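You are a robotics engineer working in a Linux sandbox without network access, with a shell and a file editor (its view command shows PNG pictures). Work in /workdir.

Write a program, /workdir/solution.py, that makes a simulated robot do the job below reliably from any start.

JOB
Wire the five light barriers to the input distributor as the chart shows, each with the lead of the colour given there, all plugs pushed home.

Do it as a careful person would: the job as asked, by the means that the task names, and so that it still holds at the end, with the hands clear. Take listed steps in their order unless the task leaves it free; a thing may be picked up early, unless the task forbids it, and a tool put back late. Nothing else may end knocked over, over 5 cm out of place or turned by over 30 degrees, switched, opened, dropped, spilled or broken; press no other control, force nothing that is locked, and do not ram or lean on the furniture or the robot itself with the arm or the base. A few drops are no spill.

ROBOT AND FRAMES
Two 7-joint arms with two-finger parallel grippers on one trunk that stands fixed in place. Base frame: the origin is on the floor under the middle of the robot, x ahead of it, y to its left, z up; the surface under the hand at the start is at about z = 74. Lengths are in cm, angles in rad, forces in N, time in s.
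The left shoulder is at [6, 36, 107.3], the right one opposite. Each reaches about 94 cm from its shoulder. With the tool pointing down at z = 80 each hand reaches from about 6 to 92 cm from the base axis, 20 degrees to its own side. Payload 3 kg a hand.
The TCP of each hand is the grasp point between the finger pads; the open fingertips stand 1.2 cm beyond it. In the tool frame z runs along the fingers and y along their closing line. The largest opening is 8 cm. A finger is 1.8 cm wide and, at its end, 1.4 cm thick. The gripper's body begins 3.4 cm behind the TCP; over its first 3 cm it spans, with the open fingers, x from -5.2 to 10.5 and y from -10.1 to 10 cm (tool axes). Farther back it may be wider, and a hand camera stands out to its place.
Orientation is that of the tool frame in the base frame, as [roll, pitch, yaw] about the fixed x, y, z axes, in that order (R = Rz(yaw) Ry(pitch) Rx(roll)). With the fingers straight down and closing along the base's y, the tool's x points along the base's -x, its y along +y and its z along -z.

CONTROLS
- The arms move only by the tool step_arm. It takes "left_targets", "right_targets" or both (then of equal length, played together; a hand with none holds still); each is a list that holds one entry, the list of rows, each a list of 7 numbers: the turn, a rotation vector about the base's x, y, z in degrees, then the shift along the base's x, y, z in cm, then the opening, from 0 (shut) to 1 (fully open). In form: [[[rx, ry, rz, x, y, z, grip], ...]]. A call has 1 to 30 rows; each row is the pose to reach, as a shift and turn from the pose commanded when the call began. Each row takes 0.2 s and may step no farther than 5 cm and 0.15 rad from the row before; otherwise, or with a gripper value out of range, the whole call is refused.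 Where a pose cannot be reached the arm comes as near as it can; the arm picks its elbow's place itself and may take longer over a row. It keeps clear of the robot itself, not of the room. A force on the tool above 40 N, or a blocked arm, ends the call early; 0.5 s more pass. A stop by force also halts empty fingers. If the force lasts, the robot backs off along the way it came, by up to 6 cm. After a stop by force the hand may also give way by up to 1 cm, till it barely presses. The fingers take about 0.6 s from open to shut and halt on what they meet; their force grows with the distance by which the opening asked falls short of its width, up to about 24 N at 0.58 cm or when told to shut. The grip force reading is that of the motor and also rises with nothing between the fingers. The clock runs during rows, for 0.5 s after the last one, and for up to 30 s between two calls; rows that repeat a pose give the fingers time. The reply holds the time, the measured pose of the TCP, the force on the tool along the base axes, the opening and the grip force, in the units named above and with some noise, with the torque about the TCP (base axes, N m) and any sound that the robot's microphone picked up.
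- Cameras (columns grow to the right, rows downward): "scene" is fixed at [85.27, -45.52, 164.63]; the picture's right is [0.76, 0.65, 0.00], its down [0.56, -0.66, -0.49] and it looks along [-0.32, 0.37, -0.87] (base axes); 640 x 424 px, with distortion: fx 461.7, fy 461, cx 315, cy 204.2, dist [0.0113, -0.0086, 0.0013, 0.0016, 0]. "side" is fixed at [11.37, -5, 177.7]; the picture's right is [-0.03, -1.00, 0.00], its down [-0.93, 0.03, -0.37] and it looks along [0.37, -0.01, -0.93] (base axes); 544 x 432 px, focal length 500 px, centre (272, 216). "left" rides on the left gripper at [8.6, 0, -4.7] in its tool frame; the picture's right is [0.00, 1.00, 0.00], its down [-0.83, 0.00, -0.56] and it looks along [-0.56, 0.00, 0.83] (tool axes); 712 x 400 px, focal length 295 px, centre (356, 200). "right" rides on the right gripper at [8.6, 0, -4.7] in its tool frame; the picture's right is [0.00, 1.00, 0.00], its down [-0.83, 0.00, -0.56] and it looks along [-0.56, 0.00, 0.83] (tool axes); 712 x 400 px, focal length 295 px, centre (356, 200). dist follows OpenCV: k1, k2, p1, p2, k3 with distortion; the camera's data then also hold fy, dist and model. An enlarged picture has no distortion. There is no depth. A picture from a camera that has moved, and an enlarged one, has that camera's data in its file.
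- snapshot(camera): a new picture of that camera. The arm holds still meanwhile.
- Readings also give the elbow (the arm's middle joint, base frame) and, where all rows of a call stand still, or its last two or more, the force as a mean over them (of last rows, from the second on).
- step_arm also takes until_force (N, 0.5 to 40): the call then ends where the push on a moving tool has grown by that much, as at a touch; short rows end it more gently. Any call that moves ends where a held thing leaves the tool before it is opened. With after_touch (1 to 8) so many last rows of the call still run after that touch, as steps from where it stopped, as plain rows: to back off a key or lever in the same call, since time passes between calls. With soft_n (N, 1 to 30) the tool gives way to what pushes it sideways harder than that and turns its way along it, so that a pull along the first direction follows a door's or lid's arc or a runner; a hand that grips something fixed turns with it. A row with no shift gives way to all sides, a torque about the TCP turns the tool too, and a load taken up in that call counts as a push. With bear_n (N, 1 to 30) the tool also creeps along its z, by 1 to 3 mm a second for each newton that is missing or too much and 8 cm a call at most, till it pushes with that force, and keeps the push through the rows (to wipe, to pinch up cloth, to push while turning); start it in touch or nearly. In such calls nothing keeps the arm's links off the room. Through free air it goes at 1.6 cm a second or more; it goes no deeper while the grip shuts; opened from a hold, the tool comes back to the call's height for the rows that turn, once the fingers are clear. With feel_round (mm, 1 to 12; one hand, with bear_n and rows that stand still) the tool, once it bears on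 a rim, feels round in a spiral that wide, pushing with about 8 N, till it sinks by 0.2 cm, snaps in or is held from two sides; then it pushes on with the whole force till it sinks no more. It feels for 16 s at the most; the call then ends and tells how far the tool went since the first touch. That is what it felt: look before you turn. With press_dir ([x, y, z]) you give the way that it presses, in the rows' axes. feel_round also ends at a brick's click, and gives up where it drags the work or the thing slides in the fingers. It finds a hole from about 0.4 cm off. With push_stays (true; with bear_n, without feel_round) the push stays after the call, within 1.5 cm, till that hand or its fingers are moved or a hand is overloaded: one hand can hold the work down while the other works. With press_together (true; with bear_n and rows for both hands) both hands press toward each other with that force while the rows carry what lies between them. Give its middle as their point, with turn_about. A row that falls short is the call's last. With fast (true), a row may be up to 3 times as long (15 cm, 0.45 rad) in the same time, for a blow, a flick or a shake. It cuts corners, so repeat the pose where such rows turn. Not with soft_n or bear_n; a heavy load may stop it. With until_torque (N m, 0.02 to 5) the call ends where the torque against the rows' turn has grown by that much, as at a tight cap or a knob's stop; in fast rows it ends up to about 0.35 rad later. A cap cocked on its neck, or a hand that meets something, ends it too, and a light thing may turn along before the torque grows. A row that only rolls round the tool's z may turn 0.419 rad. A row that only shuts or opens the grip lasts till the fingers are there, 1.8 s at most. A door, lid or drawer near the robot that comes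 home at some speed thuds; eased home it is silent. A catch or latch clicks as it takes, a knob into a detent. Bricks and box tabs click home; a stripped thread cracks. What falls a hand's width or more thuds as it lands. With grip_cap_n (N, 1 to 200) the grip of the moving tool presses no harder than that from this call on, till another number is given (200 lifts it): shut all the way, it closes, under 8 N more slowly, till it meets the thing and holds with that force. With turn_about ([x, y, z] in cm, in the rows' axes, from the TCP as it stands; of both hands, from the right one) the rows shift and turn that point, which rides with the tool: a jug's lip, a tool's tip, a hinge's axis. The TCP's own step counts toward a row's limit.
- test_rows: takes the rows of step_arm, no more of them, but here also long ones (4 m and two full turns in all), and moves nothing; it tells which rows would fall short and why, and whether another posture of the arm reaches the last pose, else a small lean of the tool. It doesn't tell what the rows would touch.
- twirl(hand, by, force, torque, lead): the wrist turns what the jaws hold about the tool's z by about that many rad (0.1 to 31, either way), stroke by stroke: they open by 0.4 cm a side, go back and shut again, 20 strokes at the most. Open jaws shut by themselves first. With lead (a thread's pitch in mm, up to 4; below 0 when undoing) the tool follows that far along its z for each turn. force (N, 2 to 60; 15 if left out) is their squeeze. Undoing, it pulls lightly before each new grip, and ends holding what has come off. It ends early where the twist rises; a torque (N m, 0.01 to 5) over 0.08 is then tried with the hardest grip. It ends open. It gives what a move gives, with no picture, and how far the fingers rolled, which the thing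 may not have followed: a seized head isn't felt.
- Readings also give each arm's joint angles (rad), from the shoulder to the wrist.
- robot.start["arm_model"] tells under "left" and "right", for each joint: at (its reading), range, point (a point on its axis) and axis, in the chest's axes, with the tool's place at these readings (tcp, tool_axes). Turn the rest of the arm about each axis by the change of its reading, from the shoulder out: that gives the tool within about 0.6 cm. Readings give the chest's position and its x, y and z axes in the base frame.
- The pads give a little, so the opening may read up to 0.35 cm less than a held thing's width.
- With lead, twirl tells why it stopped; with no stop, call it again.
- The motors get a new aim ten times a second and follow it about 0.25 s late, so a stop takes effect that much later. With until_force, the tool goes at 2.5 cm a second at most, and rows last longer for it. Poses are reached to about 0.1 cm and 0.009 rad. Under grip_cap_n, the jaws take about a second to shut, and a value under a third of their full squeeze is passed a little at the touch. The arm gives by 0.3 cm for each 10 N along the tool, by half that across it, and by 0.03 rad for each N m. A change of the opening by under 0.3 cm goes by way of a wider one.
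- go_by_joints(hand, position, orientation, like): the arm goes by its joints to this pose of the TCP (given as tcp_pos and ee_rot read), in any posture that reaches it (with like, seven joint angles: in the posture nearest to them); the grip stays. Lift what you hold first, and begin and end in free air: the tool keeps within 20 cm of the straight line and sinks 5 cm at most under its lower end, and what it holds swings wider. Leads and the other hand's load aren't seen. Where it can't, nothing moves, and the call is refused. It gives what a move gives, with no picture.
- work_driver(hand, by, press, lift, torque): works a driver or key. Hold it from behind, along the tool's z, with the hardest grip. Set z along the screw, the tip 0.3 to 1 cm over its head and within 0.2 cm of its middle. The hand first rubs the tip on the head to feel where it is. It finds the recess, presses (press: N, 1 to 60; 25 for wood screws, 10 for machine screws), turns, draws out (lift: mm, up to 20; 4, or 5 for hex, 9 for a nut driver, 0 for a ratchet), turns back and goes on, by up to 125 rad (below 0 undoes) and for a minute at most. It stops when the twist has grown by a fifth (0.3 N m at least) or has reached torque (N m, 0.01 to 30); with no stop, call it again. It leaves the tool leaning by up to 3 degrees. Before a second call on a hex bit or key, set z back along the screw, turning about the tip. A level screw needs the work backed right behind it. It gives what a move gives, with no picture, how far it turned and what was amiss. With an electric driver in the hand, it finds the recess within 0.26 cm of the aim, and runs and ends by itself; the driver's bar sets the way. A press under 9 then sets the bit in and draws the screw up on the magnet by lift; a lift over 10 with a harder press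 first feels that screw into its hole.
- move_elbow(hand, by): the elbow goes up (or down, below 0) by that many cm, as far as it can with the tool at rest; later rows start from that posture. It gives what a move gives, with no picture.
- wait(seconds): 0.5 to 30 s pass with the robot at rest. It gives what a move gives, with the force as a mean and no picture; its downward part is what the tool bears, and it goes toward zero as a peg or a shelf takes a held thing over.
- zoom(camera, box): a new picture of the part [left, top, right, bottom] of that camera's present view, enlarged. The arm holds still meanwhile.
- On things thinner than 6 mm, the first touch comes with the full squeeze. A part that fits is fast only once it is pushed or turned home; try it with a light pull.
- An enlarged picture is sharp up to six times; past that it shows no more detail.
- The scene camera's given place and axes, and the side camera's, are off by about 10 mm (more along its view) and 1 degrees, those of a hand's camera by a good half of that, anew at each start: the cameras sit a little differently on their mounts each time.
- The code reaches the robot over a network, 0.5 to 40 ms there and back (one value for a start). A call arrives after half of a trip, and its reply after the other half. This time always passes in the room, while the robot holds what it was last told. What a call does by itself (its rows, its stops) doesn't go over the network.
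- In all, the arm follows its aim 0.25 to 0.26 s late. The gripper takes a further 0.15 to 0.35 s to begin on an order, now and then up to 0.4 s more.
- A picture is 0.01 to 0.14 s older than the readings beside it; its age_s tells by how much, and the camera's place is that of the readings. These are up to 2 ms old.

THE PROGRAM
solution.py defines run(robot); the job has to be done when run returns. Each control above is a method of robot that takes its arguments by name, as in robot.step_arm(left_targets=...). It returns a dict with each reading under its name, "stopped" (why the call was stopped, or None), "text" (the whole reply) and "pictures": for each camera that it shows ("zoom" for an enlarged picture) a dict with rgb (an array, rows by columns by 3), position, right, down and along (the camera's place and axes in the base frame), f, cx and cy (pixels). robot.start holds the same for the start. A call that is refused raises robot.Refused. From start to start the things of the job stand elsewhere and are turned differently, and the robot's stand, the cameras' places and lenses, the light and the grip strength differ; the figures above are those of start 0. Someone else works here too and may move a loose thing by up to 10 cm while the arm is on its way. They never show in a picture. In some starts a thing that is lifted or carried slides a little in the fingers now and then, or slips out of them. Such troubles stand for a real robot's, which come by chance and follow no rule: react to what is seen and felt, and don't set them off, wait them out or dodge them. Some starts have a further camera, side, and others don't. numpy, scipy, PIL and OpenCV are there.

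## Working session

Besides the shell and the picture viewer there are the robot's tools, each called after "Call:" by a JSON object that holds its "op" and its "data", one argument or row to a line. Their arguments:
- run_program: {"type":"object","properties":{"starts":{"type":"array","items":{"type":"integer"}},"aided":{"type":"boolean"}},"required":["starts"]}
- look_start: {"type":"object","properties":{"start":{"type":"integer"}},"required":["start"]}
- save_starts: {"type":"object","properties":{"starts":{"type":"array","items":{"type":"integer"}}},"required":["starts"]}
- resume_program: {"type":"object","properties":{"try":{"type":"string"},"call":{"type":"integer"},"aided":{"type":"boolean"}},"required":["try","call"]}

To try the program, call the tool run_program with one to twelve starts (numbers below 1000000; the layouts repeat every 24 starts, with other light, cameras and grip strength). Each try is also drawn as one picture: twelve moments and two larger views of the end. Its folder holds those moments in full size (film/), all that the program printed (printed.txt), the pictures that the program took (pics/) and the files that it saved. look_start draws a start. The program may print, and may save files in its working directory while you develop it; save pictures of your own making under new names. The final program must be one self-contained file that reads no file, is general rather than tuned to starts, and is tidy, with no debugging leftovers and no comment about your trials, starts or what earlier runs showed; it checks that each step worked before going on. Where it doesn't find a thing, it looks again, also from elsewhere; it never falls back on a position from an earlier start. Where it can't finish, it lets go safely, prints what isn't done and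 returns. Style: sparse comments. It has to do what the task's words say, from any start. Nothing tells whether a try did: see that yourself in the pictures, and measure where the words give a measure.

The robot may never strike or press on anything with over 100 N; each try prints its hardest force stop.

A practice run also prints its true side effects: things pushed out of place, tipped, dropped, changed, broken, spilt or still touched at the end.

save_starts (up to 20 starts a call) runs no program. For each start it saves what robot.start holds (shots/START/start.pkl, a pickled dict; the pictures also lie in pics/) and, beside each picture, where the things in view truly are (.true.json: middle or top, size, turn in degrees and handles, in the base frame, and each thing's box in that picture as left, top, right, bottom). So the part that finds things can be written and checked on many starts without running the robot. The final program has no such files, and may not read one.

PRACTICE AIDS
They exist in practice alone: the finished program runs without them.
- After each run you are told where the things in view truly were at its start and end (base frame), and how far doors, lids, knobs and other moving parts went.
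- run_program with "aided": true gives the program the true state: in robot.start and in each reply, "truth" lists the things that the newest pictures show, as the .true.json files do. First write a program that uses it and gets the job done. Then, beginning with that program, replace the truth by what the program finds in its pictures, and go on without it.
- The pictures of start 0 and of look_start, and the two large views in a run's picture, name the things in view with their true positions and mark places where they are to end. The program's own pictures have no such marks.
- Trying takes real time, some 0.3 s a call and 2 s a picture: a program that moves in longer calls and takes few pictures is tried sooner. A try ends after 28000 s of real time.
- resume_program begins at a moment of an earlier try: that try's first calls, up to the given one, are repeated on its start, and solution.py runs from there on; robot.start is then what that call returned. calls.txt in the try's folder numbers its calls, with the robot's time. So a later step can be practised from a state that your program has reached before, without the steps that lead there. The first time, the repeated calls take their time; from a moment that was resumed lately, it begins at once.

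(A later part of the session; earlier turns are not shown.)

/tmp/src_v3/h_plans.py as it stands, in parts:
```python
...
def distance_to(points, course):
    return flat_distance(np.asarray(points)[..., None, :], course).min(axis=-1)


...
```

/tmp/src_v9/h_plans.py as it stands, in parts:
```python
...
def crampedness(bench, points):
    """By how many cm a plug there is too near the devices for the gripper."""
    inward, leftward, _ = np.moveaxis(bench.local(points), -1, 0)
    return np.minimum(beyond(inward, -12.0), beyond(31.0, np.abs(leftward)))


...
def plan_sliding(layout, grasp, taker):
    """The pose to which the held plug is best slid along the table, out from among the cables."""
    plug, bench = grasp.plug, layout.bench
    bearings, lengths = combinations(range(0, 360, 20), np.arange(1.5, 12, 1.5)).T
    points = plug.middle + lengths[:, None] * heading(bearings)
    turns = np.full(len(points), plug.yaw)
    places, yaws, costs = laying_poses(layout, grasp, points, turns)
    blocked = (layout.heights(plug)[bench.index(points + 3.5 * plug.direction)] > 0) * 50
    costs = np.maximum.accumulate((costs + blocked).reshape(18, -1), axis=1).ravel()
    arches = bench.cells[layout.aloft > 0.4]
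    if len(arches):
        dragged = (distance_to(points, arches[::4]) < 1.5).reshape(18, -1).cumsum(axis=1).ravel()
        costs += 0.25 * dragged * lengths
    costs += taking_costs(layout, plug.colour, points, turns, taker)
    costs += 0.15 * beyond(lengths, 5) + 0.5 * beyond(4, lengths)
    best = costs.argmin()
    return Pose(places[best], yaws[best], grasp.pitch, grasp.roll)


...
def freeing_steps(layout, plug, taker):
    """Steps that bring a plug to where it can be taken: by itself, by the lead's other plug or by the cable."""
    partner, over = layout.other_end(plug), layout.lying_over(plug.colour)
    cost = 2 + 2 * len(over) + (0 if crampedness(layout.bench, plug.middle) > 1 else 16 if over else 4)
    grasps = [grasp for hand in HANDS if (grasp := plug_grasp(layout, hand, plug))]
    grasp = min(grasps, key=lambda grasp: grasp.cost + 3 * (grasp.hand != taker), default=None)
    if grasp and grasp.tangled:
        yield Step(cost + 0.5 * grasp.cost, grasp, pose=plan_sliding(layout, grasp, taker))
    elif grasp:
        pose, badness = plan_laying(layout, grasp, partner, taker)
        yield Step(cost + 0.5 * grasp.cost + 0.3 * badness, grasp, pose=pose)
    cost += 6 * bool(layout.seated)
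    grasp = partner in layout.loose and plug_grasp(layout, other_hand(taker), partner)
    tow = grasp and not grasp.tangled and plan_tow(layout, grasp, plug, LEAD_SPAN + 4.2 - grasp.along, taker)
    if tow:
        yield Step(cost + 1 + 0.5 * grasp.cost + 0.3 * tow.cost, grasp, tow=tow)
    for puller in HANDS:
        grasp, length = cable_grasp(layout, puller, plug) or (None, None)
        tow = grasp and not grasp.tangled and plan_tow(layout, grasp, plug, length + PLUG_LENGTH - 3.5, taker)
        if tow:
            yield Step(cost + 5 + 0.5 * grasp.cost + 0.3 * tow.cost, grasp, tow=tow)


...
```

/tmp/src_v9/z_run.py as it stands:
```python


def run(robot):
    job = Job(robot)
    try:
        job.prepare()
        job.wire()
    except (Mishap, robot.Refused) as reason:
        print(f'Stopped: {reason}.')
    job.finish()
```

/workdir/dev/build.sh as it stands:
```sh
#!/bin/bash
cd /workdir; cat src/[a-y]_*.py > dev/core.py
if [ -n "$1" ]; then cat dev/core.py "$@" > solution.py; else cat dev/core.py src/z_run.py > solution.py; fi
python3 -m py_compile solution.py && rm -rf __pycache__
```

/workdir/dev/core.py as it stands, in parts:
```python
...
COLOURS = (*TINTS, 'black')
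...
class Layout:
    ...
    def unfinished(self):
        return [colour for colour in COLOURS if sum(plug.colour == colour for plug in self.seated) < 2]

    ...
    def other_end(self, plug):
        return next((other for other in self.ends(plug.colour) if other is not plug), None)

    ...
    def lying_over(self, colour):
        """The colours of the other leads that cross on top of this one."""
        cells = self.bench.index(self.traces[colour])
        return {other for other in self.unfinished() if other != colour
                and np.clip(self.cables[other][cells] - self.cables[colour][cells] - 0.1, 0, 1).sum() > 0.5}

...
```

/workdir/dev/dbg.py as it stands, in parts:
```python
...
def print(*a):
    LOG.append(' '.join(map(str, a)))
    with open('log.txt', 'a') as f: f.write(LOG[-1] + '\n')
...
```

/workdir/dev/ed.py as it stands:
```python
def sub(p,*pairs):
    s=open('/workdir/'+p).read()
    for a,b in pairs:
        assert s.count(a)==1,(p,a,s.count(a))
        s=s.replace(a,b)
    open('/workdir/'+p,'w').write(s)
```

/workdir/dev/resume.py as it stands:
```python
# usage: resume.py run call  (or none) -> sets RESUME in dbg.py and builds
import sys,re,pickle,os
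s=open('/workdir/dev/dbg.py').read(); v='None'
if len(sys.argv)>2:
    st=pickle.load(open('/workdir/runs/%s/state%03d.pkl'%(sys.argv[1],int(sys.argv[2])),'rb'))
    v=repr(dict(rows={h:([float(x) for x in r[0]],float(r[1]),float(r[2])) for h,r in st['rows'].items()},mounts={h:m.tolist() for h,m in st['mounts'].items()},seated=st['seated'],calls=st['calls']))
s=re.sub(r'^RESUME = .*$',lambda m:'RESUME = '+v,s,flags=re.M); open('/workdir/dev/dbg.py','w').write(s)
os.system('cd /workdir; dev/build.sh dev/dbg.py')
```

```bash
cd /workdir/dev; python3 - <<'E'
from ed import sub
sub('../src/h_plans.py',
("""    arches = bench.cells[layout.aloft > 0.4]
    if len(arches):
        dragged = (distance_to(points, arches[::4]) < 1.5).reshape(18, -1).cumsum(axis=1).ravel()
""","""    wired = [layout.cables[colour] for colour in COLOURS if colour not in layout.unfinished()]
    tied = bench.cells[np.max([layout.aloft, *wired], axis=0) > 0.4]
    if len(tied):
        dragged = (distance_to(points, tied[::4]) < 1.5).reshape(18, -1).cumsum(axis=1).ravel()
"""),
("""    partner, over = layout.other_end(plug), layout.lying_over(plug.colour)
""","""    partner = layout.other_end(plug)
    # A half-wired lead doesn't wait for those on top of it: once plugged in, they would only bury its plug.
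    over = () if partner in layout.seated else layout.lying_over(plug.colour)
"""))
E
diff -r /tmp/src_v9 ../src; python3 resume.py 034_start134 245; for c in "247 248 251" "271 272 276" "298 299 303" "326 327 331" "352 353 356"; do echo "== $c"; python3 t21.py 034_start134 $c | head -3; done
```

```text
== 247 248 251
11.8 green/right/lay (-12 -9 1) s4.3 k0 p0 r0 d0.96 c11.7 to (-21 -10 2) 66
14.5 red/left/seat (-22 28 1) s3.7 k-20 p0 r0 d0.68 c0.9
17.4 blue/left/seat (-17 34 1) s3.7 k0 p0 r0 d0.68 c0.0
== 271 272 276
12.0 red/right/seat (-14 -21 1) s3.7 k0 p0 r0 d0.68 c0.0
13.4 blue/left/seat (-17 34 1) s3.7 k0 p0 r0 d0.68 c0.0
17.0 blue/right/seat (-25 -18 1) s3.7 k0 p0 r0 d0.68 c0.0
== 298 299 303
12.1 green/right/lay (-13 -8 1) s4.3 k0 p0 r0 d0.96 c12.2 to (-22 -9 2) 77
13.4 blue/left/seat (-17 34 1) s3.7 k0 p0 r0 d0.68 c0.0
15.8 black/left/seat (-12 28 1) s3.7 k0 p0 r-4 d0.68 c0.3
== 326 327 331
15.6 blue/right/seat (-26 -24 1) s3.7 k0 p0 r0 d0.68 c0.0
17.3 black/left/seat (-12 28 1) s3.7 k0 p0 r-4 d0.68 c0.3
19.0 black/right/seat (-18 -25 1) s3.7 k0 p0 r0 d0.68 c0.0
== 352 353 356
12.2 green/right/lay (-13 -8 1) s4.3 k-20 p0 r0 d0.96 c12.5 to (-23 -9 2) 77
15.8 black/left/seat (-12 28 1) s3.7 k0 p0 r-4 d0.68 c0.3
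17.4 black/right/seat (-18 -25 1) s3.7 k0 p0 r0 d0.68 c0.0Traceback (most recent call last):
  File "<stdin>", line 2, in <module>
  File "/workdir/dev/ed.py", line 2, in sub
    s=open('/workdir/'+p).read()
      ~~~~^^^^^^^^^^^^^^^
FileNotFoundError: [Errno 2] No such file or directory: '/workdir/../src/h_plans.py'
```

```bash
cd /workdir/dev; python3 - <<'E'
from ed import sub
sub('src/h_plans.py',
("""    arches = bench.cells[layout.aloft > 0.4]
    if len(arches):
        dragged = (distance_to(points, arches[::4]) < 1.5).reshape(18, -1).cumsum(axis=1).ravel()
""","""    wired = [layout.cables[colour] for colour in COLOURS if colour not in layout.unfinished()]
    tied = bench.cells[np.max([layout.aloft, *wired], axis=0) > 0.4]
    if len(tied):
        dragged = (distance_to(points, tied[::4]) < 1.5).reshape(18, -1).cumsum(axis=1).ravel()
"""),
("""    partner, over = layout.other_end(plug), layout.lying_over(plug.colour)
""","""    partner = layout.other_end(plug)
    # A half-wired lead doesn't wait for those on top of it: once plugged in, they would only bury its plug.
    over = () if partner in layout.seated else layout.lying_over(plug.colour)
"""))
E
diff -r /tmp/src_v9 ../src; python3 resume.py 034_start134 245; for c in "247 248 251" "271 272 276" "298 299 303" "326 327 331" "352 353 356"; do echo "== $c"; python3 t21.py 034_start134 $c | head -3; done; sed -n '243,247p;267,271p;322,326p;348,352p' ../runs/034_start134/calls.txt
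```

```text
diff -r /tmp/src_v9/h_plans.py ../src/h_plans.py
128,130c128,131
<     arches = bench.cells[layout.aloft > 0.4]
<     if len(arches):
<         dragged = (distance_to(points, arches[::4]) < 1.5).reshape(18, -1).cumsum(axis=1).ravel()
---
>     wired = [layout.cables[colour] for colour in COLOURS if colour not in layout.unfinished()]
>     tied = bench.cells[np.max([layout.aloft, *wired], axis=0) > 0.4]
>     if len(tied):
>         dragged = (distance_to(points, tied[::4]) < 1.5).reshape(18, -1).cumsum(axis=1).ravel()
226c227,229
<     partner, over = layout.other_end(plug), layout.lying_over(plug.colour)
---
>     partner = layout.other_end(plug)
>     # A half-wired lead doesn't wait for those on top of it: once plugged in, they would only bury its plug.
>     over = () if partner in layout.seated else layout.lying_over(plug.colour)
== 247 248 251
11.8 green/right/lay (-12 -9 1) s4.3 k0 p0 r0 d0.96 c11.7 to (-21 -10 2) 66
14.5 red/left/seat (-22 28 1) s3.7 k-20 p0 r0 d0.68 c0.9
17.4 blue/left/seat (-17 34 1) s3.7 k0 p0 r0 d0.68 c0.0
== 271 272 276
12.0 red/right/seat (-14 -21 1) s3.7 k0 p0 r0 d0.68 c0.0
12.0 green/right/lay (-13 -8 1) s3.5 k0 p0 r0 d0.96 c11.9 to (-20 -8 2) 77
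13.4 blue/left/seat (-17 34 1) s3.7 k0 p0 r0 d0.68 c0.0
== 298 299 303
12.1 green/right/lay (-13 -8 1) s4.3 k0 p0 r0 d0.96 c12.2 to (-11 -13 2) 77
13.4 blue/left/seat (-17 34 1) s3.7 k0 p0 r0 d0.68 c0.0
15.8 black/left/seat (-12 28 1) s3.7 k0 p0 r-4 d0.68 c0.3
== 326 327 331
12.1 green/right/lay (-13 -8 1) s4.3 k0 p0 r0 d0.96 c12.2 to (-12 -12 2) 77
15.6 blue/right/seat (-26 -24 1) s3.7 k0 p0 r0 d0.68 c0.0
17.3 black/left/seat (-12 28 1) s3.7 k0 p0 r-4 d0.68 c0.3
== 352 353 356
12.2 green/right/lay (-13 -8 1) s4.3 k-20 p0 r0 d0.96 c12.5 to (-12 -13 2) 77
15.8 black/left/seat (-12 28 1) s3.7 k0 p0 r-4 d0.68 c0.3
17.4 black/right/seat (-18 -25 1) s3.7 k0 p0 r0 d0.68 c0.0
243 383.2 s step_arm
244 385.5 s step_arm
245 386.8 s step_arm
246 389.1 s step_arm
247 389.1 s snapshot
267 433.4 s step_arm
268 435.4 s step_arm
269 436.9 s step_arm
270 439.4 s step_arm
271 439.4 s snapshot
322 541.0 s step_arm
323 543.0 s step_arm
324 544.3 s step_arm
325 546.8 s step_arm
326 546.8 s snapshot
348 593.8 s step_arm
349 595.1 s step_arm
350 596.4 s step_arm
351 598.9 s step_arm
352 598.9 s snapshot
```

```bash
cd /workdir/dev; python3 - <<'E'
from ed import sub
sub('src/h_plans.py',
("""    partner = layout.other_end(plug)
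    # A half-wired lead doesn't wait for those on top of it: once plugged in, they would only bury its plug.
    over = () if partner in layout.seated else layout.lying_over(plug.colour)
    cost = 2 + 2 * len(over) + (0 if crampedness(layout.bench, plug.middle) > 1 else 16 if over else 4)
""","""    partner, over = layout.other_end(plug), layout.lying_over(plug.colour)
    urgent = partner in layout.seated or crampedness(layout.bench, plug.middle) > 1
    cost = 2 + 2 * len(over) + (0 if urgent else 16 if over else 4)
"""))
E
python3 resume.py 034_start134 245; diff -r /tmp/src_v9 ../src
```

```text
diff -r /tmp/src_v9/h_plans.py ../src/h_plans.py
128,130c128,131
<     arches = bench.cells[layout.aloft > 0.4]
<     if len(arches):
<         dragged = (distance_to(points, arches[::4]) < 1.5).reshape(18, -1).cumsum(axis=1).ravel()
---
>     wired = [layout.cables[colour] for colour in COLOURS if colour not in layout.unfinished()]
>     tied = bench.cells[np.max([layout.aloft, *wired], axis=0) > 0.4]
>     if len(tied):
>         dragged = (distance_to(points, tied[::4]) < 1.5).reshape(18, -1).cumsum(axis=1).ravel()
227c228,229
<     cost = 2 + 2 * len(over) + (0 if crampedness(layout.bench, plug.middle) > 1 else 16 if over else 4)
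---
>     urgent = partner in layout.seated or crampedness(layout.bench, plug.middle) > 1
>     cost = 2 + 2 * len(over) + (0 if urgent else 16 if over else 4)
```

Call:
{"op": "resume_program", "data": {
  "try": "034_start134",
  "call": 245
}}

```text
start 134: the program ran to its end; ended at 806 s after 228 calls; force stops 0; side effects: none; picture: runs/035_start134/film.png
truly, at the start (base frame, cm): yellow lead middle [64.9, -20.9, 74.4]; yellow plug middle [66.6, 6.6, 74.7], turned -5.0 degrees; yellow plug middle [61.7, -48.3, 74.7], turned 168.0 degrees; green lead middle [67.3, -2.6, 74.4]; green plug middle [69.1, 24.9, 74.7], turned -5.0 degrees; green plug middle [64.9, -30.1, 74.7], turned 174.0 degrees; blue lead middle [49.6, -3.2, 74.3]; blue plug middle [52.4, 24.3, 74.7], turned -6.0 degrees; blue plug middle [46.4, -30.7, 74.7], turned 174.0 degrees; red lead middle [63.1, -10.3, 74.3]; red plug middle [64.7, 17.2, 74.7], turned -3.0 degrees; red plug middle [55.9, -36.6, 74.7], turned 151.0 degrees; black lead middle [55.1, -10.1, 74.3]; black plug middle [59.2, 17.2, 74.7], turned -9.0 degrees; black plug middle [50.6, -37.4, 74.7], turned 171.0 degrees; sticky notes middle [94.5, 20.0, 74.5], turned -102.0 degrees
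truly, at the end (base frame, cm): yellow lead middle [57.0, -4.3, 75.6]; yellow plug middle [68.6, 14.0, 78.2], turned -89.0 degrees; yellow plug middle [68.6, -19.2, 78.2], turned -91.0 degrees; green lead middle [58.0, -9.4, 76.0]; green plug middle [68.6, 9.0, 78.2], turned -91.0 degrees; green plug middle [68.6, -27.6, 78.2], turned -88.0 degrees; blue lead middle [54.4, -6.6, 75.9]; blue plug middle [68.7, 4.0, 78.2], turned -90.0 degrees; blue plug middle [68.6, -15.0, 78.2], turned 93.0 degrees; red lead middle [56.2, -15.1, 76.1]; red plug middle [68.6, -1.0, 78.2], turned -94.0 degrees; red plug middle [68.6, -31.8, 78.2], turned -90.0 degrees; black lead middle [55.9, -11.8, 75.7]; black plug middle [68.6, -6.0, 78.2], turned -91.0 degrees; black plug middle [68.6, -23.4, 78.2], turned 90.0 degrees
green>lay | seats 7 pushes 7 rakes 0 leant 0
PRESS_IN X2 0.09000000000000075
All ten plugs are home.
```

```bash
cd /workdir; cut -c1-220 runs/035_start134/log.txt | grep -v "STOP \|close #"; cd dev; python3 resume.py 034_start134 350; grep -c "class Dbg" ../solution.py
```

```text
SURVEY #248 t=389 bla(-18,-25,-101|0.76) bla(-12,28,77|0.75) blu(-25,-18,-89|0.83) blu(-17,34,86|0.81) gre(-12,-9,67|0.64) red(-22,28,111|0.81) red(-13,-23,-109|0.79) 
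STEP 7.9 green/right/lay  (-11.7 -9.0 0.8) s4.3 k0 p0 r0 d0.96 c11.8 to (-21.0 -9.8 1.8) 67
SURVEY #275 t=435 bla(-18,-25,-102|0.75) bla(-12,28,77|0.74) blu(-27,-17,-79|0.84) blu(-17,34,86|0.80) gre(-20,-9,61|0.75) red(-22,28,110|0.80) red(-13,-23,-107|0.79) 
STEP 11.6 green/right/seat X4 (-20.0 -9.2 0.8) s3.7 k0 p0 r0 d0.68 c0.0
   push #295 True sank 1.25 off [-0.04 -0.02  0.17] w 1.34 pitch 0.0
SURVEY #300 t=489 bla(-18,-25,-101|0.76) bla(-12,28,77|0.76) blu(-27,-18,-84|0.85) blu(-17,34,86|0.81) red(-22,28,111|0.80) red(-13,-23,-107|0.79) 
STEP 13.4 black/right/seat X3 (-17.7 -25.1 0.8) s3.7 k0 p0 r0 d0.68 c0.0
   push #320 True sank 1.15 off [0.25 0.05 0.15] w 1.33 pitch 0.0
SURVEY #325 t=536 bla(-13,26,80|0.75) blu(-26,-18,-85|0.84) blu(-17,34,86|0.79) red(-22,28,111|0.80) red(-13,-23,-107|0.79) 
STEP 11.9 black/left/seat B5 (-12.5 26.2 0.8) s3.7 k0 p0 r-4 d0.68 c0.3
   push #346 True sank 1.20 off [ 0.06 -0.16  0.07] w 1.35 pitch 0.0
SURVEY #351 t=590 blu(-26,-18,-84|0.85) blu(-17,34,85|0.81) red(-22,28,106|0.80) red(-12,-23,-109|0.78) 
STEP 12.9 red/left/seat B4 (-22.1 28.1 0.8) s3.7 k-20 p0 r0 d0.68 c0.8
   lower #360 left -0.14
   push #371 True sank 1.30 off [-0.03 -0.17  0.17] w 1.35 pitch 0.0
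SURVEY #376 t=642 blu(-26,-18,-84|0.85) blu(-17,34,86|0.80) red(-14,-22,-91|0.80) 
STEP 10.7 red/right/seat X5 (-14.0 -22.3 0.8) s3.7 k0 p0 r0 d0.68 c0.0
   push #397 True sank 1.30 off [0.26 0.09 0.15] w 1.34 pitch 0.0
SURVEY #402 t=687 blu(-26,-18,-84|0.85) blu(-17,34,86|0.80) 
STEP 12.0 blue/right/seat X1 (-26.5 -17.5 0.8) s3.7 k0 p0 r0 d0.68 c0.0
   push #424 True sank 1.20 off [0.22 0.05 0.01] w 1.37 pitch 0.0
SURVEY #429 t=736 blu(-18,33,78|0.81) 
STEP 11.4 blue/left/seat B3 (-17.6 33.4 0.8) s3.7 k0 p0 r0 d0.68 c0.0
   push #450 True sank 1.24 off [ 0.13 -0.14  0.06] w 1.38 pitch 0.0
GAPS #457 B1 -0.01 B2 -0.02 B3 0.00 B4 -0.03 B5 -0.02 X2 0.09 X4 0.06 X1 0.03 X5 0.05 X3 0.04 | least q 0.55
PRESS_IN X2 0.09000000000000075
GAPS #471 B1 -0.01 B2 -0.02 B3 -0.01 B4 -0.04 B5 -0.03 X2 0.03 X4 0.01 X1 0.00 X5 0.02 X3 0.01 | least q 0.59
All ten plugs are home.
1
```

Call:
{"op": "resume_program", "data": {
  "try": "034_start134",
  "call": 350
}}

```text
start 134: the program ran to its end; ended at 782 s after 102 calls; force stops 0; side effects: none; picture: runs/036_start134/film.png
truly, at the start (base frame, cm): yellow lead middle [64.9, -20.9, 74.4]; yellow plug middle [66.6, 6.6, 74.7], turned -5.0 degrees; yellow plug middle [61.7, -48.3, 74.7], turned 168.0 degrees; green lead middle [67.3, -2.6, 74.4]; green plug middle [69.1, 24.9, 74.7], turned -5.0 degrees; green plug middle [64.9, -30.1, 74.7], turned 174.0 degrees; blue lead middle [49.6, -3.2, 74.3]; blue plug middle [52.4, 24.3, 74.7], turned -6.0 degrees; blue plug middle [46.4, -30.7, 74.7], turned 174.0 degrees; red lead middle [63.1, -10.3, 74.3]; red plug middle [64.7, 17.2, 74.7], turned -3.0 degrees; red plug middle [55.9, -36.6, 74.7], turned 151.0 degrees; black lead middle [55.1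, -10.1, 74.3]; black plug middle [59.2, 17.2, 74.7], turned -9.0 degrees; black plug middle [50.6, -37.4, 74.7], turned 171.0 degrees; sticky notes middle [94.5, 20.0, 74.5], turned -102.0 degrees
truly, at the end (base frame, cm): yellow lead middle [56.6, -3.2, 75.6]; yellow plug middle [68.6, 14.0, 78.2], turned -89.0 degrees; yellow plug middle [68.6, -19.2, 78.2], turned -92.0 degrees; green lead middle [57.8, -9.3, 76.2]; green plug middle [68.6, 9.0, 78.2], turned -91.0 degrees; green plug middle [68.6, -27.6, 78.2], turned -89.0 degrees; blue lead middle [54.5, -7.4, 75.9]; blue plug middle [68.6, 4.0, 78.2], turned -87.0 degrees; blue plug middle [68.6, -15.0, 78.2], turned -90.0 degrees; red lead middle [56.7, -14.7, 76.0]; red plug middle [68.6, -1.0, 78.2], turned -90.0 degrees; red plug middle [68.6, -31.8, 78.2], turned -90.0 degrees; black lead middle [56.7, -11.0, 75.9]; black plug middle [68.6, -6.0, 78.2], turned -91.0 degrees; black plug middle [68.6, -23.4, 78.2], turned 92.0 degrees
green>lay | seats 3 pushes 3 rakes 0 leant 0
All ten plugs are home.
```

```bash
cd /workdir; cut -c1-200 runs/036_start134/log.txt | grep -v "STOP \|close #"; cd dev; python3 resume.py; cd ..; dev/build.sh; cp -r src /tmp/src_v10; cp solution.py /tmp/solution_final_v10.py; diff /tmp/solution_final_v9.py solution.py; grep -n "open(\|pickle\|truth\|Dbg\|RESUME" solution.py; awk 'length>120' solution.py | wc -l
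```

```text
SURVEY #353 t=599 bla(-12,28,77|0.76) bla(-18,-25,-102|0.75) gre(-13,-8,77|0.66) 
STEP 8.2 green/right/lay  (-12.6 -8.0 0.8) s4.3 k-20 p0 r0 d0.96 c12.5 to (-12.0 -13.2 1.8) 77
SURVEY #375 t=637 bla(-18,-25,-101|0.76) bla(-12,28,77|0.74) gre(-12,-12,60|0.74) 
STEP 7.6 green/right/seat X4 (-11.7 -12.0 0.8) s3.7 k0 p0 r0 d0.68 c0.0
   push #396 True sank 1.31 off [0.02 0.08 0.2 ] w 1.33 pitch 0.0
SURVEY #401 t=683 bla(-18,-25,-101|0.77) bla(-12,28,77|0.75) 
STEP 13.4 black/right/seat X3 (-17.7 -25.2 0.8) s3.7 k0 p0 r0 d0.68 c0.0
   push #418 True sank 1.28 off [0.1  0.04 0.15] w 1.35 pitch 0.0
SURVEY #423 t=727 bla(-12,26,83|0.77) 
STEP 11.9 black/left/seat B5 (-12.4 26.0 0.8) s3.7 k0 p0 r-4 d0.68 c0.3
   push #444 True sank 1.28 off [ 0.09 -0.14  0.07] w 1.33 pitch 0.0
GAPS #451 B1 -0.01 B2 -0.02 B3 0.01 B4 -0.01 B5 -0.02 X2 0.08 X4 0.01 X1 0.02 X5 0.03 X3 0.03 | least q 0.58
All ten plugs are home.
1010,1012c1010,1013
<     arches = bench.cells[layout.aloft > 0.4]
<     if len(arches):
<         dragged = (distance_to(points, arches[::4]) < 1.5).reshape(18, -1).cumsum(axis=1).ravel()
---
>     wired = [layout.cables[colour] for colour in COLOURS if colour not in layout.unfinished()]
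>     tied = bench.cells[np.max([layout.aloft, *wired], axis=0) > 0.4]
>     if len(tied):
>         dragged = (distance_to(points, tied[::4]) < 1.5).reshape(18, -1).cumsum(axis=1).ravel()
1109c1110,1111
<     cost = 2 + 2 * len(over) + (0 if crampedness(layout.bench, plug.middle) > 1 else 16 if over else 4)
---
>     urgent = partner in layout.seated or crampedness(layout.bench, plug.middle) > 1
>     cost = 2 + 2 * len(over) + (0 if urgent else 16 if over else 4)
0
```

Call:
{"op": "run_program", "data": {
  "starts": [136,137,138,139,140,141,142,143,144,145,146,147]
}}

```text
start 136: the program ran to its end; ended at 770 s after 449 calls; force stops 0; side effects: none; picture: runs/037_start136/film.png
truly, at the start (base frame, cm): yellow lead middle [57.8, 2.8, 74.3]; yellow plug middle [55.4, 30.3, 74.7], turned 5.0 degrees; yellow plug middle [59.9, -24.8, 74.7], turned -175.0 degrees; green lead middle [66.3, 2.6, 74.4]; green plug middle [63.5, 29.9, 74.7], turned -4.0 degrees; green plug middle [72.6, -24.3, 74.7], turned -170.0 degrees; blue lead middle [49.7, 1.0, 74.3]; blue plug middle [50.6, 28.6, 74.7], turned -2.0 degrees; blue plug middle [48.5, -26.6, 74.7], turned 178.0 degrees; red lead middle [66.9, -12.1, 74.4]; red plug middle [61.5, 15.0, 74.7], turned 6.0 degrees; red plug middle [74.4, -38.8, 74.7], turned -166.0 degrees; black lead middle [66.4, -6.2, 74.3]; black plug middle [69.7, 21.1, 74.7], turned 177.0 degrees; black plug middle [65.9, -33.5, 74.7], turned 2.0 degrees
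truly, at the end (base frame, cm): yellow lead middle [62.4, 0.3, 75.9]; yellow plug middle [73.7, 19.0, 78.2], turned -90.0 degrees; yellow plug middle [73.6, -14.2, 78.2], turned -91.0 degrees; green lead middle [62.4, -4.4, 75.8]; green plug middle [73.7, 14.0, 78.2], turned 88.0 degrees; green plug middle [73.6, -22.6, 78.2], turned -92.0 degrees; blue lead middle [59.3, 0.1, 75.8]; blue plug middle [73.6, 9.0, 78.2], turned -89.0 degrees; blue plug middle [73.6, -10.0, 78.2], turned -91.0 degrees; red lead middle [61.5, -11.7, 75.6]; red plug middle [73.6, 4.0, 78.2], turned -87.0 degrees; red plug middle [73.6, -26.8, 78.2], turned -93.0 degrees; black lead middle [60.4, -5.6, 76.0]; black plug middle [73.6, -1.0, 78.2], turned -86.0 degrees; black plug middle [73.6, -18.4, 78.2], turned -90.0 degrees
All ten plugs are home.

start 137: the program ran to its end; ended at 616 s after 345 calls; force stops 0; side effects: none; picture: runs/037_start137/film.png
truly, at the start (base frame, cm): yellow lead middle [59.6, 5.6, 74.4]; yellow plug middle [62.3, 33.1, 74.7], turned -6.0 degrees; yellow plug middle [57.0, -21.8, 74.7], turned -178.0 degrees; green lead middle [64.9, 5.1, 74.5]; green plug middle [67.6, 31.9, 74.7], turned 0.0 degrees; green plug middle [52.5, -18.8, 74.7], turned 142.0 degrees; blue lead middle [51.0, 11.0, 74.3]; blue plug middle [52.2, 38.6, 74.7], turned -3.0 degrees; blue plug middle [49.5, -16.6, 74.7], turned 177.0 degrees; red lead middle [65.9, -5.8, 74.3]; red plug middle [62.9, 21.6, 74.7], turned 6.0 degrees; red plug middle [68.6, -33.4, 74.7], turned -177.0 degrees; black lead middle [59.5, -8.0, 74.4]; black plug middle [56.3, 19.4, 74.7], turned 0.0 degrees; black plug middle [60.8, -35.6, 74.7], turned 180.0 degrees
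truly, at the end (base frame, cm): yellow lead middle [62.4, 5.1, 75.7]; yellow plug middle [73.6, 24.0, 78.2], turned -97.0 degrees; yellow plug middle [73.6, -9.2, 78.2], turned -84.0 degrees; green lead middle [62.5, 0.9, 76.0]; green plug middle [73.6, 19.0, 78.2], turned -90.0 degrees; green plug middle [73.6, -17.6, 78.2], turned -89.0 degrees; blue lead middle [59.8, 1.5, 76.0]; blue plug middle [73.6, 14.0, 78.2], turned -89.0 degrees; blue plug middle [73.6, -5.0, 78.2], turned -90.0 degrees; red lead middle [62.4, -4.5, 75.8]; red plug middle [73.6, 9.0, 78.2], turned -91.0 degrees; red plug middle [73.6, -21.8, 78.2], turned -90.0 degrees; black lead middle [60.9, -0.5, 76.0]; black plug middle [73.6, 4.0, 78.2], turned 90.0 degrees; black plug middle [73.6, -13.4, 78.2], turned -90.0 degrees
All ten plugs are home.

start 138: the program ran to its end; ended at 643 s after 364 calls; force stops 0; side effects: none; picture: runs/037_start138/film.png
truly, at the start (base frame, cm): yellow lead middle [59.1, 5.0, 74.3]; yellow plug middle [58.7, 32.6, 74.7], turned 0.0 degrees; yellow plug middle [59.4, -22.6, 74.7], turned -178.0 degrees; green lead middle [70.6, 2.5, 74.3]; green plug middle [70.5, 30.1, 74.7], turned 0.0 degrees; green plug middle [70.3, -25.2, 74.7], turned 180.0 degrees; blue lead middle [52.3, 5.5, 74.3]; blue plug middle [54.9, 33.0, 74.7], turned -5.0 degrees; blue plug middle [49.3, -22.0, 74.7], turned 174.0 degrees; red lead middle [65.0, 2.6, 74.3]; red plug middle [64.2, 30.2, 74.7], turned 1.0 degrees; red plug middle [65.5, -25.1, 74.7], turned -179.0 degrees; black lead middle [56.4, -5.7, 74.4]; black plug middle [52.1, 21.6, 74.7], turned 11.0 degrees; black plug middle [59.7, -33.2, 74.7], turned -171.0 degrees
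truly, at the end (base frame, cm): yellow lead middle [62.1, 5.5, 75.8]; yellow plug middle [73.7, 24.0, 78.2], turned -90.0 degrees; yellow plug middle [73.6, -9.2, 78.2], turned -94.0 degrees; green lead middle [62.5, 0.4, 76.0]; green plug middle [73.6, 19.0, 78.2], turned -87.0 degrees; green plug middle [73.6, -17.6, 78.2], turned 102.0 degrees; blue lead middle [59.4, 2.9, 75.9]; blue plug middle [73.6, 14.0, 78.2], turned -89.0 degrees; blue plug middle [73.6, -5.0, 78.2], turned -91.0 degrees; red lead middle [63.3, -2.8, 75.6]; red plug middle [73.7, 9.0, 78.2], turned -90.0 degrees; red plug middle [73.6, -21.8, 78.2], turned -90.0 degrees; black lead middle [59.2, -5.7, 75.9]; black plug middle [73.6, 4.0, 78.2], turned -89.0 degrees; black plug middle [73.6, -13.4, 78.2], turned -90.0 degrees
All ten plugs are home.

start 139: the program ran to its end; ended at 2454 s after 1436 calls; force stops 1, the hardest at 57 N; side effects: none; picture: runs/037_start139/film.png
truly, at the start (base frame, cm): yellow lead middle [62.7, -15.4, 74.4]; yellow plug middle [64.0, 12.0, 74.7], turned -18.0 degrees; yellow plug middle [61.9, -42.9, 74.7], turned 170.0 degrees; green lead middle [76.4, -7.2, 74.3]; green plug middle [74.3, 20.4, 74.7], turned 4.0 degrees; green plug middle [78.2, -34.8, 74.7], turned -176.0 degrees; blue lead middle [60.1, 0.7, 74.3]; blue plug middle [61.5, 28.2, 74.7], turned 0.0 degrees; blue plug middle [54.4, -26.3, 74.7], turned 159.0 degrees; red lead middle [63.0, -17.2, 74.3]; red plug middle [67.1, 10.0, 74.7], turned -2.0 degrees; red plug middle [55.9, -43.9, 74.7], turned 163.0 degrees; black lead middle [57.2, -7.4, 74.3]; black plug middle [56.7, 20.1, 74.7], turned 1.0 degrees; black plug middle [61.9, -33.6, 74.9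], turned -179.0 degrees
truly, at the end (base frame, cm): yellow lead middle [66.4, 3.8, 76.2]; yellow plug middle [78.6, 19.0, 78.2], turned -90.0 degrees; yellow plug middle [78.6, -14.2, 78.2], turned -90.0 degrees; green lead middle [66.6, -1.1, 75.3]; green plug middle [78.6, 14.0, 78.2], turned -90.0 degrees; green plug middle [77.3, -21.5, 74.7], turned -99.0 degrees; blue lead middle [65.2, 1.9, 75.8]; blue plug middle [78.6, 9.0, 78.2], turned 89.0 degrees; blue plug middle [78.6, -10.0, 78.2], turned 91.0 degrees; red lead middle [69.6, -13.2, 77.8]; red plug middle [78.6, -26.8, 78.2], turned 90.0 degrees; red plug middle [78.6, 4.0, 78.2], turned 90.0 degrees; black lead middle [67.4, -8.2, 77.0]; black plug middle [78.6, -1.0, 78.2], turned 95.0 degrees; black plug middle [78.6, -18.4, 78.2], turned 90.0 degrees
Trying again: the lead was not carried across.
Trying again: stopped in row 3 (left hand): the force on the tool changed by as much as was asked; the commanded pose now lies on the row's line, as far along as the tool got.
Trying again: stopped in row 5 (left hand): the force on the tool changed by as much as was asked; the commanded pose now lies on the row's line, as far along as the tool got.
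Trying again: the fingers landed on something.
Trying again: the fingers landed on something.
Trying again: the fingers landed on something.
Trying again: the fingers landed on something.
Trying again: the fingers landed on something.
Trying again: the fingers landed on something.
Trying again: stopped in row 5 (left hand): the force on the tool changed by as much as was asked; the commanded pose now lies on the row's line, as far along as the tool got.
Trying again: the fingers landed on something.
Trying again: the fingers landed on something.
Trying again: the fingers landed on something.
Trying again: the fingers landed on something.
Not done: green lead to X4.

start 140: the program ran to its end; ended at 909 s after 512 calls; force stops 0; side effects: none; picture: runs/037_start140/film.png
truly, at the start (base frame, cm): yellow lead middle [61.6, 8.3, 74.4]; yellow plug middle [59.3, 35.3, 74.7], turned 1.0 degrees; yellow plug middle [73.0, -15.1, 75.1], turned -137.0 degrees; green lead middle [69.2, 7.3, 74.4]; green plug middle [66.3, 34.4, 74.7], turned 6.0 degrees; green plug middle [70.9, -20.0, 74.7], turned -167.0 degrees; blue lead middle [49.6, 1.0, 74.3]; blue plug middle [49.2, 28.7, 74.7], turned 1.0 degrees; blue plug middle [49.7, -26.6, 74.7], turned -179.0 degrees; red lead middle [69.9, -4.4, 74.3]; red plug middle [63.4, 22.4, 74.7], turned 6.0 degrees; red plug middle [76.0, -31.4, 74.7], turned -170.0 degrees; black lead middle [58.6, -5.7, 74.3]; black plug middle [55.5, 21.8, 74.7], turned 7.0 degrees; black plug middle [62.3, -33.1, 74.7], turned -174.0 degrees
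truly, at the end (base frame, cm): yellow lead middle [62.0, 6.3, 76.1]; yellow plug middle [73.7, 24.0, 78.2], turned -89.0 degrees; yellow plug middle [73.6, -9.2, 78.2], turned -97.0 degrees; green lead middle [62.5, 0.9, 75.8]; green plug middle [73.7, 19.0, 78.2], turned 88.0 degrees; green plug middle [73.6, -17.6, 78.2], turned 94.0 degrees; blue lead middle [60.3, 0.7, 75.8]; blue plug middle [73.6, 14.0, 78.2], turned -88.0 degrees; blue plug middle [73.6, -5.0, 78.2], turned -91.0 degrees; red lead middle [62.1, -5.0, 75.6]; red plug middle [73.7, 9.0, 78.2], turned -90.0 degrees; red plug middle [73.6, -21.8, 78.2], turned -90.0 degrees; black lead middle [60.3, -5.0, 75.9]; black plug middle [73.6, 4.0, 78.2], turned 66.0 degrees; black plug middle [73.6, -13.4, 78.2], turned -90.0 degrees
All ten plugs are home.

start 141: the program ran to its end; ended at 715 s after 406 calls; force stops 0; side effects: none; picture: runs/037_start141/film.png
truly, at the start (base frame, cm): yellow lead middle [55.0, 6.6, 74.3]; yellow plug middle [56.6, 34.2, 74.7], turned -4.0 degrees; yellow plug middle [53.1, -21.0, 74.7], turned 176.0 degrees; green lead middle [64.7, 4.0, 74.4]; green plug middle [65.9, 31.5, 74.7], turned -1.0 degrees; green plug middle [63.1, -23.5, 74.7], turned 177.0 degrees; blue lead middle [46.4, 11.3, 74.3]; blue plug middle [48.5, 38.8, 74.7], turned -5.0 degrees; blue plug middle [43.8, -16.3, 74.7], turned 175.0 degrees; red lead middle [65.1, -6.8, 74.3]; red plug middle [64.5, 20.7, 74.7], turned 1.0 degrees; red plug middle [64.5, -34.5, 74.7], turned 179.0 degrees; black lead middle [49.1, -7.6, 74.3]; black plug middle [45.8, 19.9, 74.7], turned 7.0 degrees; black plug middle [51.3, -35.2, 74.7], turned -176.0 degrees
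truly, at the end (base frame, cm): yellow lead middle [56.6, 6.6, 75.8]; yellow plug middle [68.6, 24.0, 78.2], turned -91.0 degrees; yellow plug middle [68.6, -9.2, 78.2], turned -92.0 degrees; green lead middle [57.4, 0.4, 76.0]; green plug middle [68.7, 19.0, 78.2], turned -90.0 degrees; green plug middle [68.6, -17.6, 78.2], turned -91.0 degrees; blue lead middle [54.7, 1.8, 76.1]; blue plug middle [68.7, 14.0, 78.2], turned -89.0 degrees; blue plug middle [68.6, -5.0, 78.2], turned -98.0 degrees; red lead middle [56.8, -3.7, 76.1]; red plug middle [68.7, 9.0, 78.2], turned 85.0 degrees; red plug middle [68.6, -21.8, 78.2], turned -90.0 degrees; black lead middle [54.3, -6.1, 75.9]; black plug middle [68.6, 4.0, 78.2], turned -89.0 degrees; black plug middle [68.6, -13.4, 78.2], turned -91.0 degrees
All ten plugs are home.

start 142: the program ran to its end; ended at 711 s after 418 calls; force stops 0; side effects: none; picture: runs/037_start142/film.png
truly, at the start (base frame, cm): yellow lead middle [58.9, -9.5, 74.3]; yellow plug middle [57.5, 18.1, 74.7], turned 3.0 degrees; yellow plug middle [60.0, -37.1, 74.7], turned -177.0 degrees; green lead middle [70.1, 5.5, 74.3]; green plug middle [73.5, 32.9, 74.7], turned -8.0 degrees; green plug middle [67.4, -22.0, 74.7], turned 179.0 degrees; blue lead middle [52.3, -10.0, 74.3]; blue plug middle [49.3, 17.5, 74.7], turned 4.0 degrees; blue plug middle [55.1, -37.6, 74.7], turned -172.0 degrees; red lead middle [64.8, -8.4, 74.3]; red plug middle [62.9, 19.2, 74.7], turned 4.0 degrees; red plug middle [66.4, -36.0, 74.7], turned -177.0 degrees; black lead middle [55.0, 1.2, 74.3]; black plug middle [55.2, 28.7, 74.7], turned 0.0 degrees; black plug middle [55.2, -26.3, 74.7], turned -173.0 degrees
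truly, at the end (base frame, cm): yellow lead middle [62.6, 4.7, 76.0]; yellow plug middle [73.7, 24.0, 78.2], turned -90.0 degrees; yellow plug middle [73.6, -9.2, 78.2], turned -91.0 degrees; green lead middle [62.7, 0.6, 75.5]; green plug middle [73.7, 19.0, 78.2], turned -88.0 degrees; green plug middle [73.6, -17.6, 78.2], turned 93.0 degrees; blue lead middle [59.9, 1.6, 75.8]; blue plug middle [73.7, 14.0, 78.2], turned -89.0 degrees; blue plug middle [73.6, -5.0, 78.2], turned -93.0 degrees; red lead middle [61.6, -4.7, 75.8]; red plug middle [73.6, 9.0, 78.2], turned -87.0 degrees; red plug middle [73.6, -21.8, 78.2], turned -90.0 degrees; black lead middle [59.5, -2.1, 76.0]; black plug middle [73.6, 4.0, 78.2], turned -89.0 degrees; black plug middle [73.6, -13.4, 78.2], turned -91.0 degrees
All ten plugs are home.

start 143: the program ran to its end; ended at 662 s after 371 calls; force stops 0; side effects: none; picture: runs/037_start143/film.png
truly, at the start (base frame, cm): yellow lead middle [58.8, -2.8, 74.3]; yellow plug middle [58.9, 24.8, 74.7], turned -1.0 degrees; yellow plug middle [58.3, -30.5, 74.7], turned 179.0 degrees; green lead middle [70.9, -6.4, 74.3]; green plug middle [72.2, 21.0, 74.7], turned -16.0 degrees; green plug middle [71.0, -34.0, 74.7], turned -177.0 degrees; blue lead middle [48.4, 2.5, 74.3]; blue plug middle [48.0, 30.2, 74.7], turned 0.0 degrees; blue plug middle [48.5, -25.1, 74.7], turned -180.0 degrees; red lead middle [70.2, 8.2, 74.4]; red plug middle [74.3, 34.6, 74.7], turned -178.0 degrees; red plug middle [73.3, -17.0, 74.7], turned 31.0 degrees; black lead middle [54.6, 2.1, 74.3]; black plug middle [55.1, 29.7, 74.7], turned -1.0 degrees; black plug middle [53.7, -25.6, 74.7], turned 179.0 degrees
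truly, at the end (base frame, cm): yellow lead middle [62.4, 5.3, 76.2]; yellow plug middle [73.7, 24.0, 78.2], turned -90.0 degrees; yellow plug middle [73.6, -9.2, 78.2], turned -90.0 degrees; green lead middle [62.5, 0.1, 75.7]; green plug middle [73.7, 19.0, 78.2], turned -91.0 degrees; green plug middle [73.6, -17.6, 78.2], turned 88.0 degrees; blue lead middle [61.0, 0.3, 75.9]; blue plug middle [73.6, 14.0, 78.2], turned -89.0 degrees; blue plug middle [73.6, -5.0, 78.2], turned -89.0 degrees; red lead middle [61.6, -5.1, 75.6]; red plug middle [73.6, 9.0, 78.2], turned -87.0 degrees; red plug middle [73.6, -21.8, 78.2], turned -91.0 degrees; black lead middle [59.9, -1.1, 76.0]; black plug middle [73.6, 4.0, 78.2], turned -90.0 degrees; black plug middle [73.6, -13.4, 78.2], turned -93.0 degrees
All ten plugs are home.

start 144: the program ran to its end; ended at 747 s after 435 calls; force stops 0; side effects: none; picture: runs/037_start144/film.png
truly, at the start (base frame, cm): yellow lead middle [49.6, -2.3, 74.4]; yellow plug middle [49.5, 24.9, 74.7], turned 3.0 degrees; yellow plug middle [48.2, -29.6, 74.7], turned -178.0 degrees; green lead middle [60.8, -14.4, 74.3]; green plug middle [59.2, 13.2, 74.7], turned -3.0 degrees; green plug middle [63.3, -41.9, 74.7], turned -178.0 degrees; blue lead middle [40.1, -14.9, 74.3]; blue plug middle [39.7, 12.7, 74.7], turned 0.0 degrees; blue plug middle [40.2, -42.6, 74.7], turned -180.0 degrees; red lead middle [62.6, 4.7, 74.3]; red plug middle [62.8, 32.4, 74.7], turned 179.0 degrees; red plug middle [62.5, -22.9, 74.7], turned -3.0 degrees; black lead middle [50.2, -8.5, 74.3]; black plug middle [45.5, 18.7, 74.7], turned 9.0 degrees; black plug middle [53.8, -35.8, 74.7], turned -171.0 degrees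; wiring chart middle [86.1, -2.7, 87.3], turned -91.0 degrees
truly, at the end (base frame, cm): yellow lead middle [51.9, 1.1, 75.9]; yellow plug middle [63.7, 19.0, 78.2], turned -89.0 degrees; yellow plug middle [63.6, -14.2, 78.2], turned -95.0 degrees; green lead middle [52.4, -4.5, 76.1]; green plug middle [63.7, 14.0, 78.2], turned -90.0 degrees; green plug middle [63.6, -22.6, 78.2], turned -91.0 degrees; blue lead middle [49.9, -3.5, 75.9]; blue plug middle [63.7, 9.0, 78.2], turned -88.0 degrees; blue plug middle [63.6, -10.0, 78.2], turned 110.0 degrees; red lead middle [51.2, -11.9, 75.7]; red plug middle [63.6, 4.0, 78.2], turned -89.0 degrees; red plug middle [63.6, -26.8, 78.2], turned -93.0 degrees; black lead middle [51.2, -8.7, 75.8]; black plug middle [63.6, -1.0, 78.2], turned -88.0 degrees; black plug middle [63.6, -18.4, 78.2], turned -90.0 degrees
All ten plugs are home.

start 145: the program ran to its end; ended at 654 s after 368 calls; force stops 0; side effects: none; picture: runs/037_start145/film.png
truly, at the start (base frame, cm): yellow lead middle [67.9, -13.0, 74.4]; yellow plug middle [62.3, 14.1, 74.7], turned 6.0 degrees; yellow plug middle [73.4, -40.1, 74.7], turned -169.0 degrees; green lead middle [72.7, 2.6, 74.3]; green plug middle [73.0, 30.3, 74.7], turned -1.0 degrees; green plug middle [72.1, -25.0, 74.7], turned 179.0 degrees; blue lead middle [54.0, -10.4, 74.3]; blue plug middle [53.8, 17.2, 74.7], turned 0.0 degrees; blue plug middle [53.8, -38.1, 74.7], turned -180.0 degrees; red lead middle [67.9, -14.9, 74.3]; red plug middle [68.8, 12.3, 74.7], turned 7.0 degrees; red plug middle [66.7, -42.2, 74.7], turned 179.0 degrees; black lead middle [59.5, -4.1, 74.3]; black plug middle [57.8, 23.5, 74.7], turned 3.0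 degrees; black plug middle [60.9, -31.7, 74.7], turned -177.0 degrees
truly, at the end (base frame, cm): yellow lead middle [67.3, -0.1, 75.8]; yellow plug middle [78.6, 19.0, 78.2], turned -92.0 degrees; yellow plug middle [78.6, -14.2, 78.2], turned -91.0 degrees; green lead middle [67.7, -4.8, 75.7]; green plug middle [78.6, 14.0, 78.2], turned -88.0 degrees; green plug middle [78.6, -22.6, 78.2], turned -91.0 degrees; blue lead middle [65.8, -1.5, 75.6]; blue plug middle [78.6, 9.0, 78.2], turned -90.0 degrees; blue plug middle [78.6, -10.0, 78.2], turned -92.0 degrees; red lead middle [69.7, -6.7, 75.7]; red plug middle [78.6, 4.0, 78.2], turned 87.0 degrees; red plug middle [78.6, -26.8, 78.2], turned 90.0 degrees; black lead middle [64.7, -6.6, 75.9]; black plug middle [78.6, -1.0, 78.2], turned -88.0 degrees; black plug middle [78.6, -18.4, 78.2], turned -92.0 degrees
All ten plugs are home.

start 146: the program ran to its end; ended at 769 s after 436 calls; force stops 0; side effects: none; picture: runs/037_start146/film.png
truly, at the start (base frame, cm): yellow lead middle [57.7, 8.1, 74.3]; yellow plug middle [58.4, 35.6, 74.7], turned 0.0 degrees; yellow plug middle [58.0, -19.5, 74.7], turned -179.0 degrees; green lead middle [69.9, 6.5, 74.3]; green plug middle [69.6, 34.2, 74.7], turned 0.0 degrees; green plug middle [69.8, -21.1, 74.7], turned -180.0 degrees; blue lead middle [50.4, -9.8, 74.3]; blue plug middle [48.6, 17.8, 74.7], turned 3.0 degrees; blue plug middle [51.9, -37.4, 74.7], turned -177.0 degrees; red lead middle [61.3, -13.0, 74.3]; red plug middle [62.1, 14.2, 74.7], turned 3.0 degrees; red plug middle [59.4, -40.3, 74.7], turned -179.0 degrees; black lead middle [59.5, -0.5, 74.5]; black plug middle [53.3, 26.2, 74.7], turned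 2.0 degrees; black plug middle [64.9, -27.2, 74.7], turned 176.0 degrees
truly, at the end (base frame, cm): yellow lead middle [62.0, 6.2, 75.9]; yellow plug middle [73.7, 24.0, 78.2], turned -90.0 degrees; yellow plug middle [73.6, -9.2, 78.2], turned -93.0 degrees; green lead middle [62.4, 0.6, 76.0]; green plug middle [73.7, 19.0, 78.2], turned -90.0 degrees; green plug middle [73.6, -17.6, 78.2], turned -90.0 degrees; blue lead middle [62.2, 0.1, 75.7]; blue plug middle [73.7, 14.0, 78.2], turned -88.0 degrees; blue plug middle [73.6, -5.0, 78.2], turned -91.0 degrees; red lead middle [62.7, -3.5, 75.8]; red plug middle [73.6, 9.0, 78.2], turned -86.0 degrees; red plug middle [73.6, -21.8, 78.2], turned -90.0 degrees; black lead middle [59.2, -5.0, 75.8]; black plug middle [73.6, 4.0, 78.2], turned -77.0 degrees; black plug middle [73.6, -13.4, 78.2], turned -92.0 degrees
All ten plugs are home.

start 147: the program ran to its end; ended at 621 s after 356 calls; force stops 0; side effects: none; picture: runs/037_start147/film.png
truly, at the start (base frame, cm): yellow lead middle [59.3, 0.9, 74.3]; yellow plug middle [59.4, 28.5, 74.7], turned -1.0 degrees; yellow plug middle [58.7, -26.8, 74.7], turned 179.0 degrees; green lead middle [70.4, -8.6, 74.4]; green plug middle [64.1, 18.2, 74.7], turned 12.0 degrees; green plug middle [70.5, -35.6, 74.7], turned 164.0 degrees; blue lead middle [54.2, -10.8, 74.4]; blue plug middle [51.5, 16.4, 74.7], turned 5.0 degrees; blue plug middle [54.8, -38.3, 74.7], turned -177.0 degrees; red lead middle [67.4, 1.1, 74.3]; red plug middle [70.0, 26.8, 74.7], turned 19.0 degrees; red plug middle [60.3, -24.9, 74.7], turned 175.0 degrees; black lead middle [53.1, -1.3, 74.3]; black plug middle [52.4, 26.3, 74.7], turned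 6.0 degrees; black plug middle [53.2, -29.0, 74.7], turned -179.0 degrees
truly, at the end (base frame, cm): yellow lead middle [62.3, 5.2, 76.1]; yellow plug middle [73.6, 24.0, 78.2], turned -90.0 degrees; yellow plug middle [73.6, -9.2, 78.2], turned -89.0 degrees; green lead middle [62.8, 0.4, 75.7]; green plug middle [73.6, 19.0, 78.2], turned -90.0 degrees; green plug middle [73.6, -17.6, 78.2], turned -88.0 degrees; blue lead middle [59.4, 2.7, 76.0]; blue plug middle [73.6, 14.0, 78.2], turned -90.0 degrees; blue plug middle [73.6, -5.0, 78.2], turned -91.0 degrees; red lead middle [62.5, -3.1, 76.0]; red plug middle [73.7, 9.0, 78.2], turned -90.0 degrees; red plug middle [73.6, -21.8, 78.2], turned -90.0 degrees; black lead middle [59.6, -1.7, 76.1]; black plug middle [73.6, 4.0, 78.2], turned -90.0 degrees; black plug middle [73.6, -13.4, 78.2], turned -92.0 degrees
All ten plugs are home.
```

```bash
cd /workdir; cmp solution.py /tmp/solution_final_v10.py && echo clean_v10; python3 - <<'E'
c=[l.split() for l in open('runs/037_start139/calls.txt')]
sn=[int(x[0]) for x in c if x[-1]=='snapshot']; z=[int(x[0]) for x in c if x[-1]=='zoom']
print('surveys',[k+1 for k in sn if k+1 in sn and k>28 and k+2 not in z])
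print('inspects',[k+1 for k in sn if k+1 in sn and k>28 and k+2 in z])
print('single',[k for k in sn if k+1 not in sn and k-1 not in sn and k<700])
E
```

```text
clean_v10
surveys [30, 52, 93, 113, 133, 152, 178, 200, 228, 251, 275, 352, 379, 406, 429, 454, 487, 512, 537, 563, 594, 620, 664, 700, 727, 754, 776, 795, 816, 835, 874, 899, 938, 967, 996, 1043, 1070, 1097, 1123, 1144, 1170, 1195, 1222, 1249, 1274, 1302, 1331, 1354, 1382, 1406, 1414, 1422, 1430]
inspects [337, 342, 347, 482, 589, 645, 659, 695, 749, 771, 790, 811, 830, 853, 869, 894, 962, 1024, 1038, 1065, 1092, 1139, 1165, 1217, 1269, 1297, 1349, 1377, 1409, 1417, 1425, 1433]
single [33, 36, 55, 58, 71, 74, 96, 99, 116, 119, 136, 139, 155, 158, 181, 184, 203, 207, 231, 234, 254, 257, 278, 281, 294, 298, 355, 358, 382, 385, 409, 412, 432, 435, 457, 490, 493, 515, 518, 540, 544, 566, 597, 600, 623, 667, 670, 673]
```

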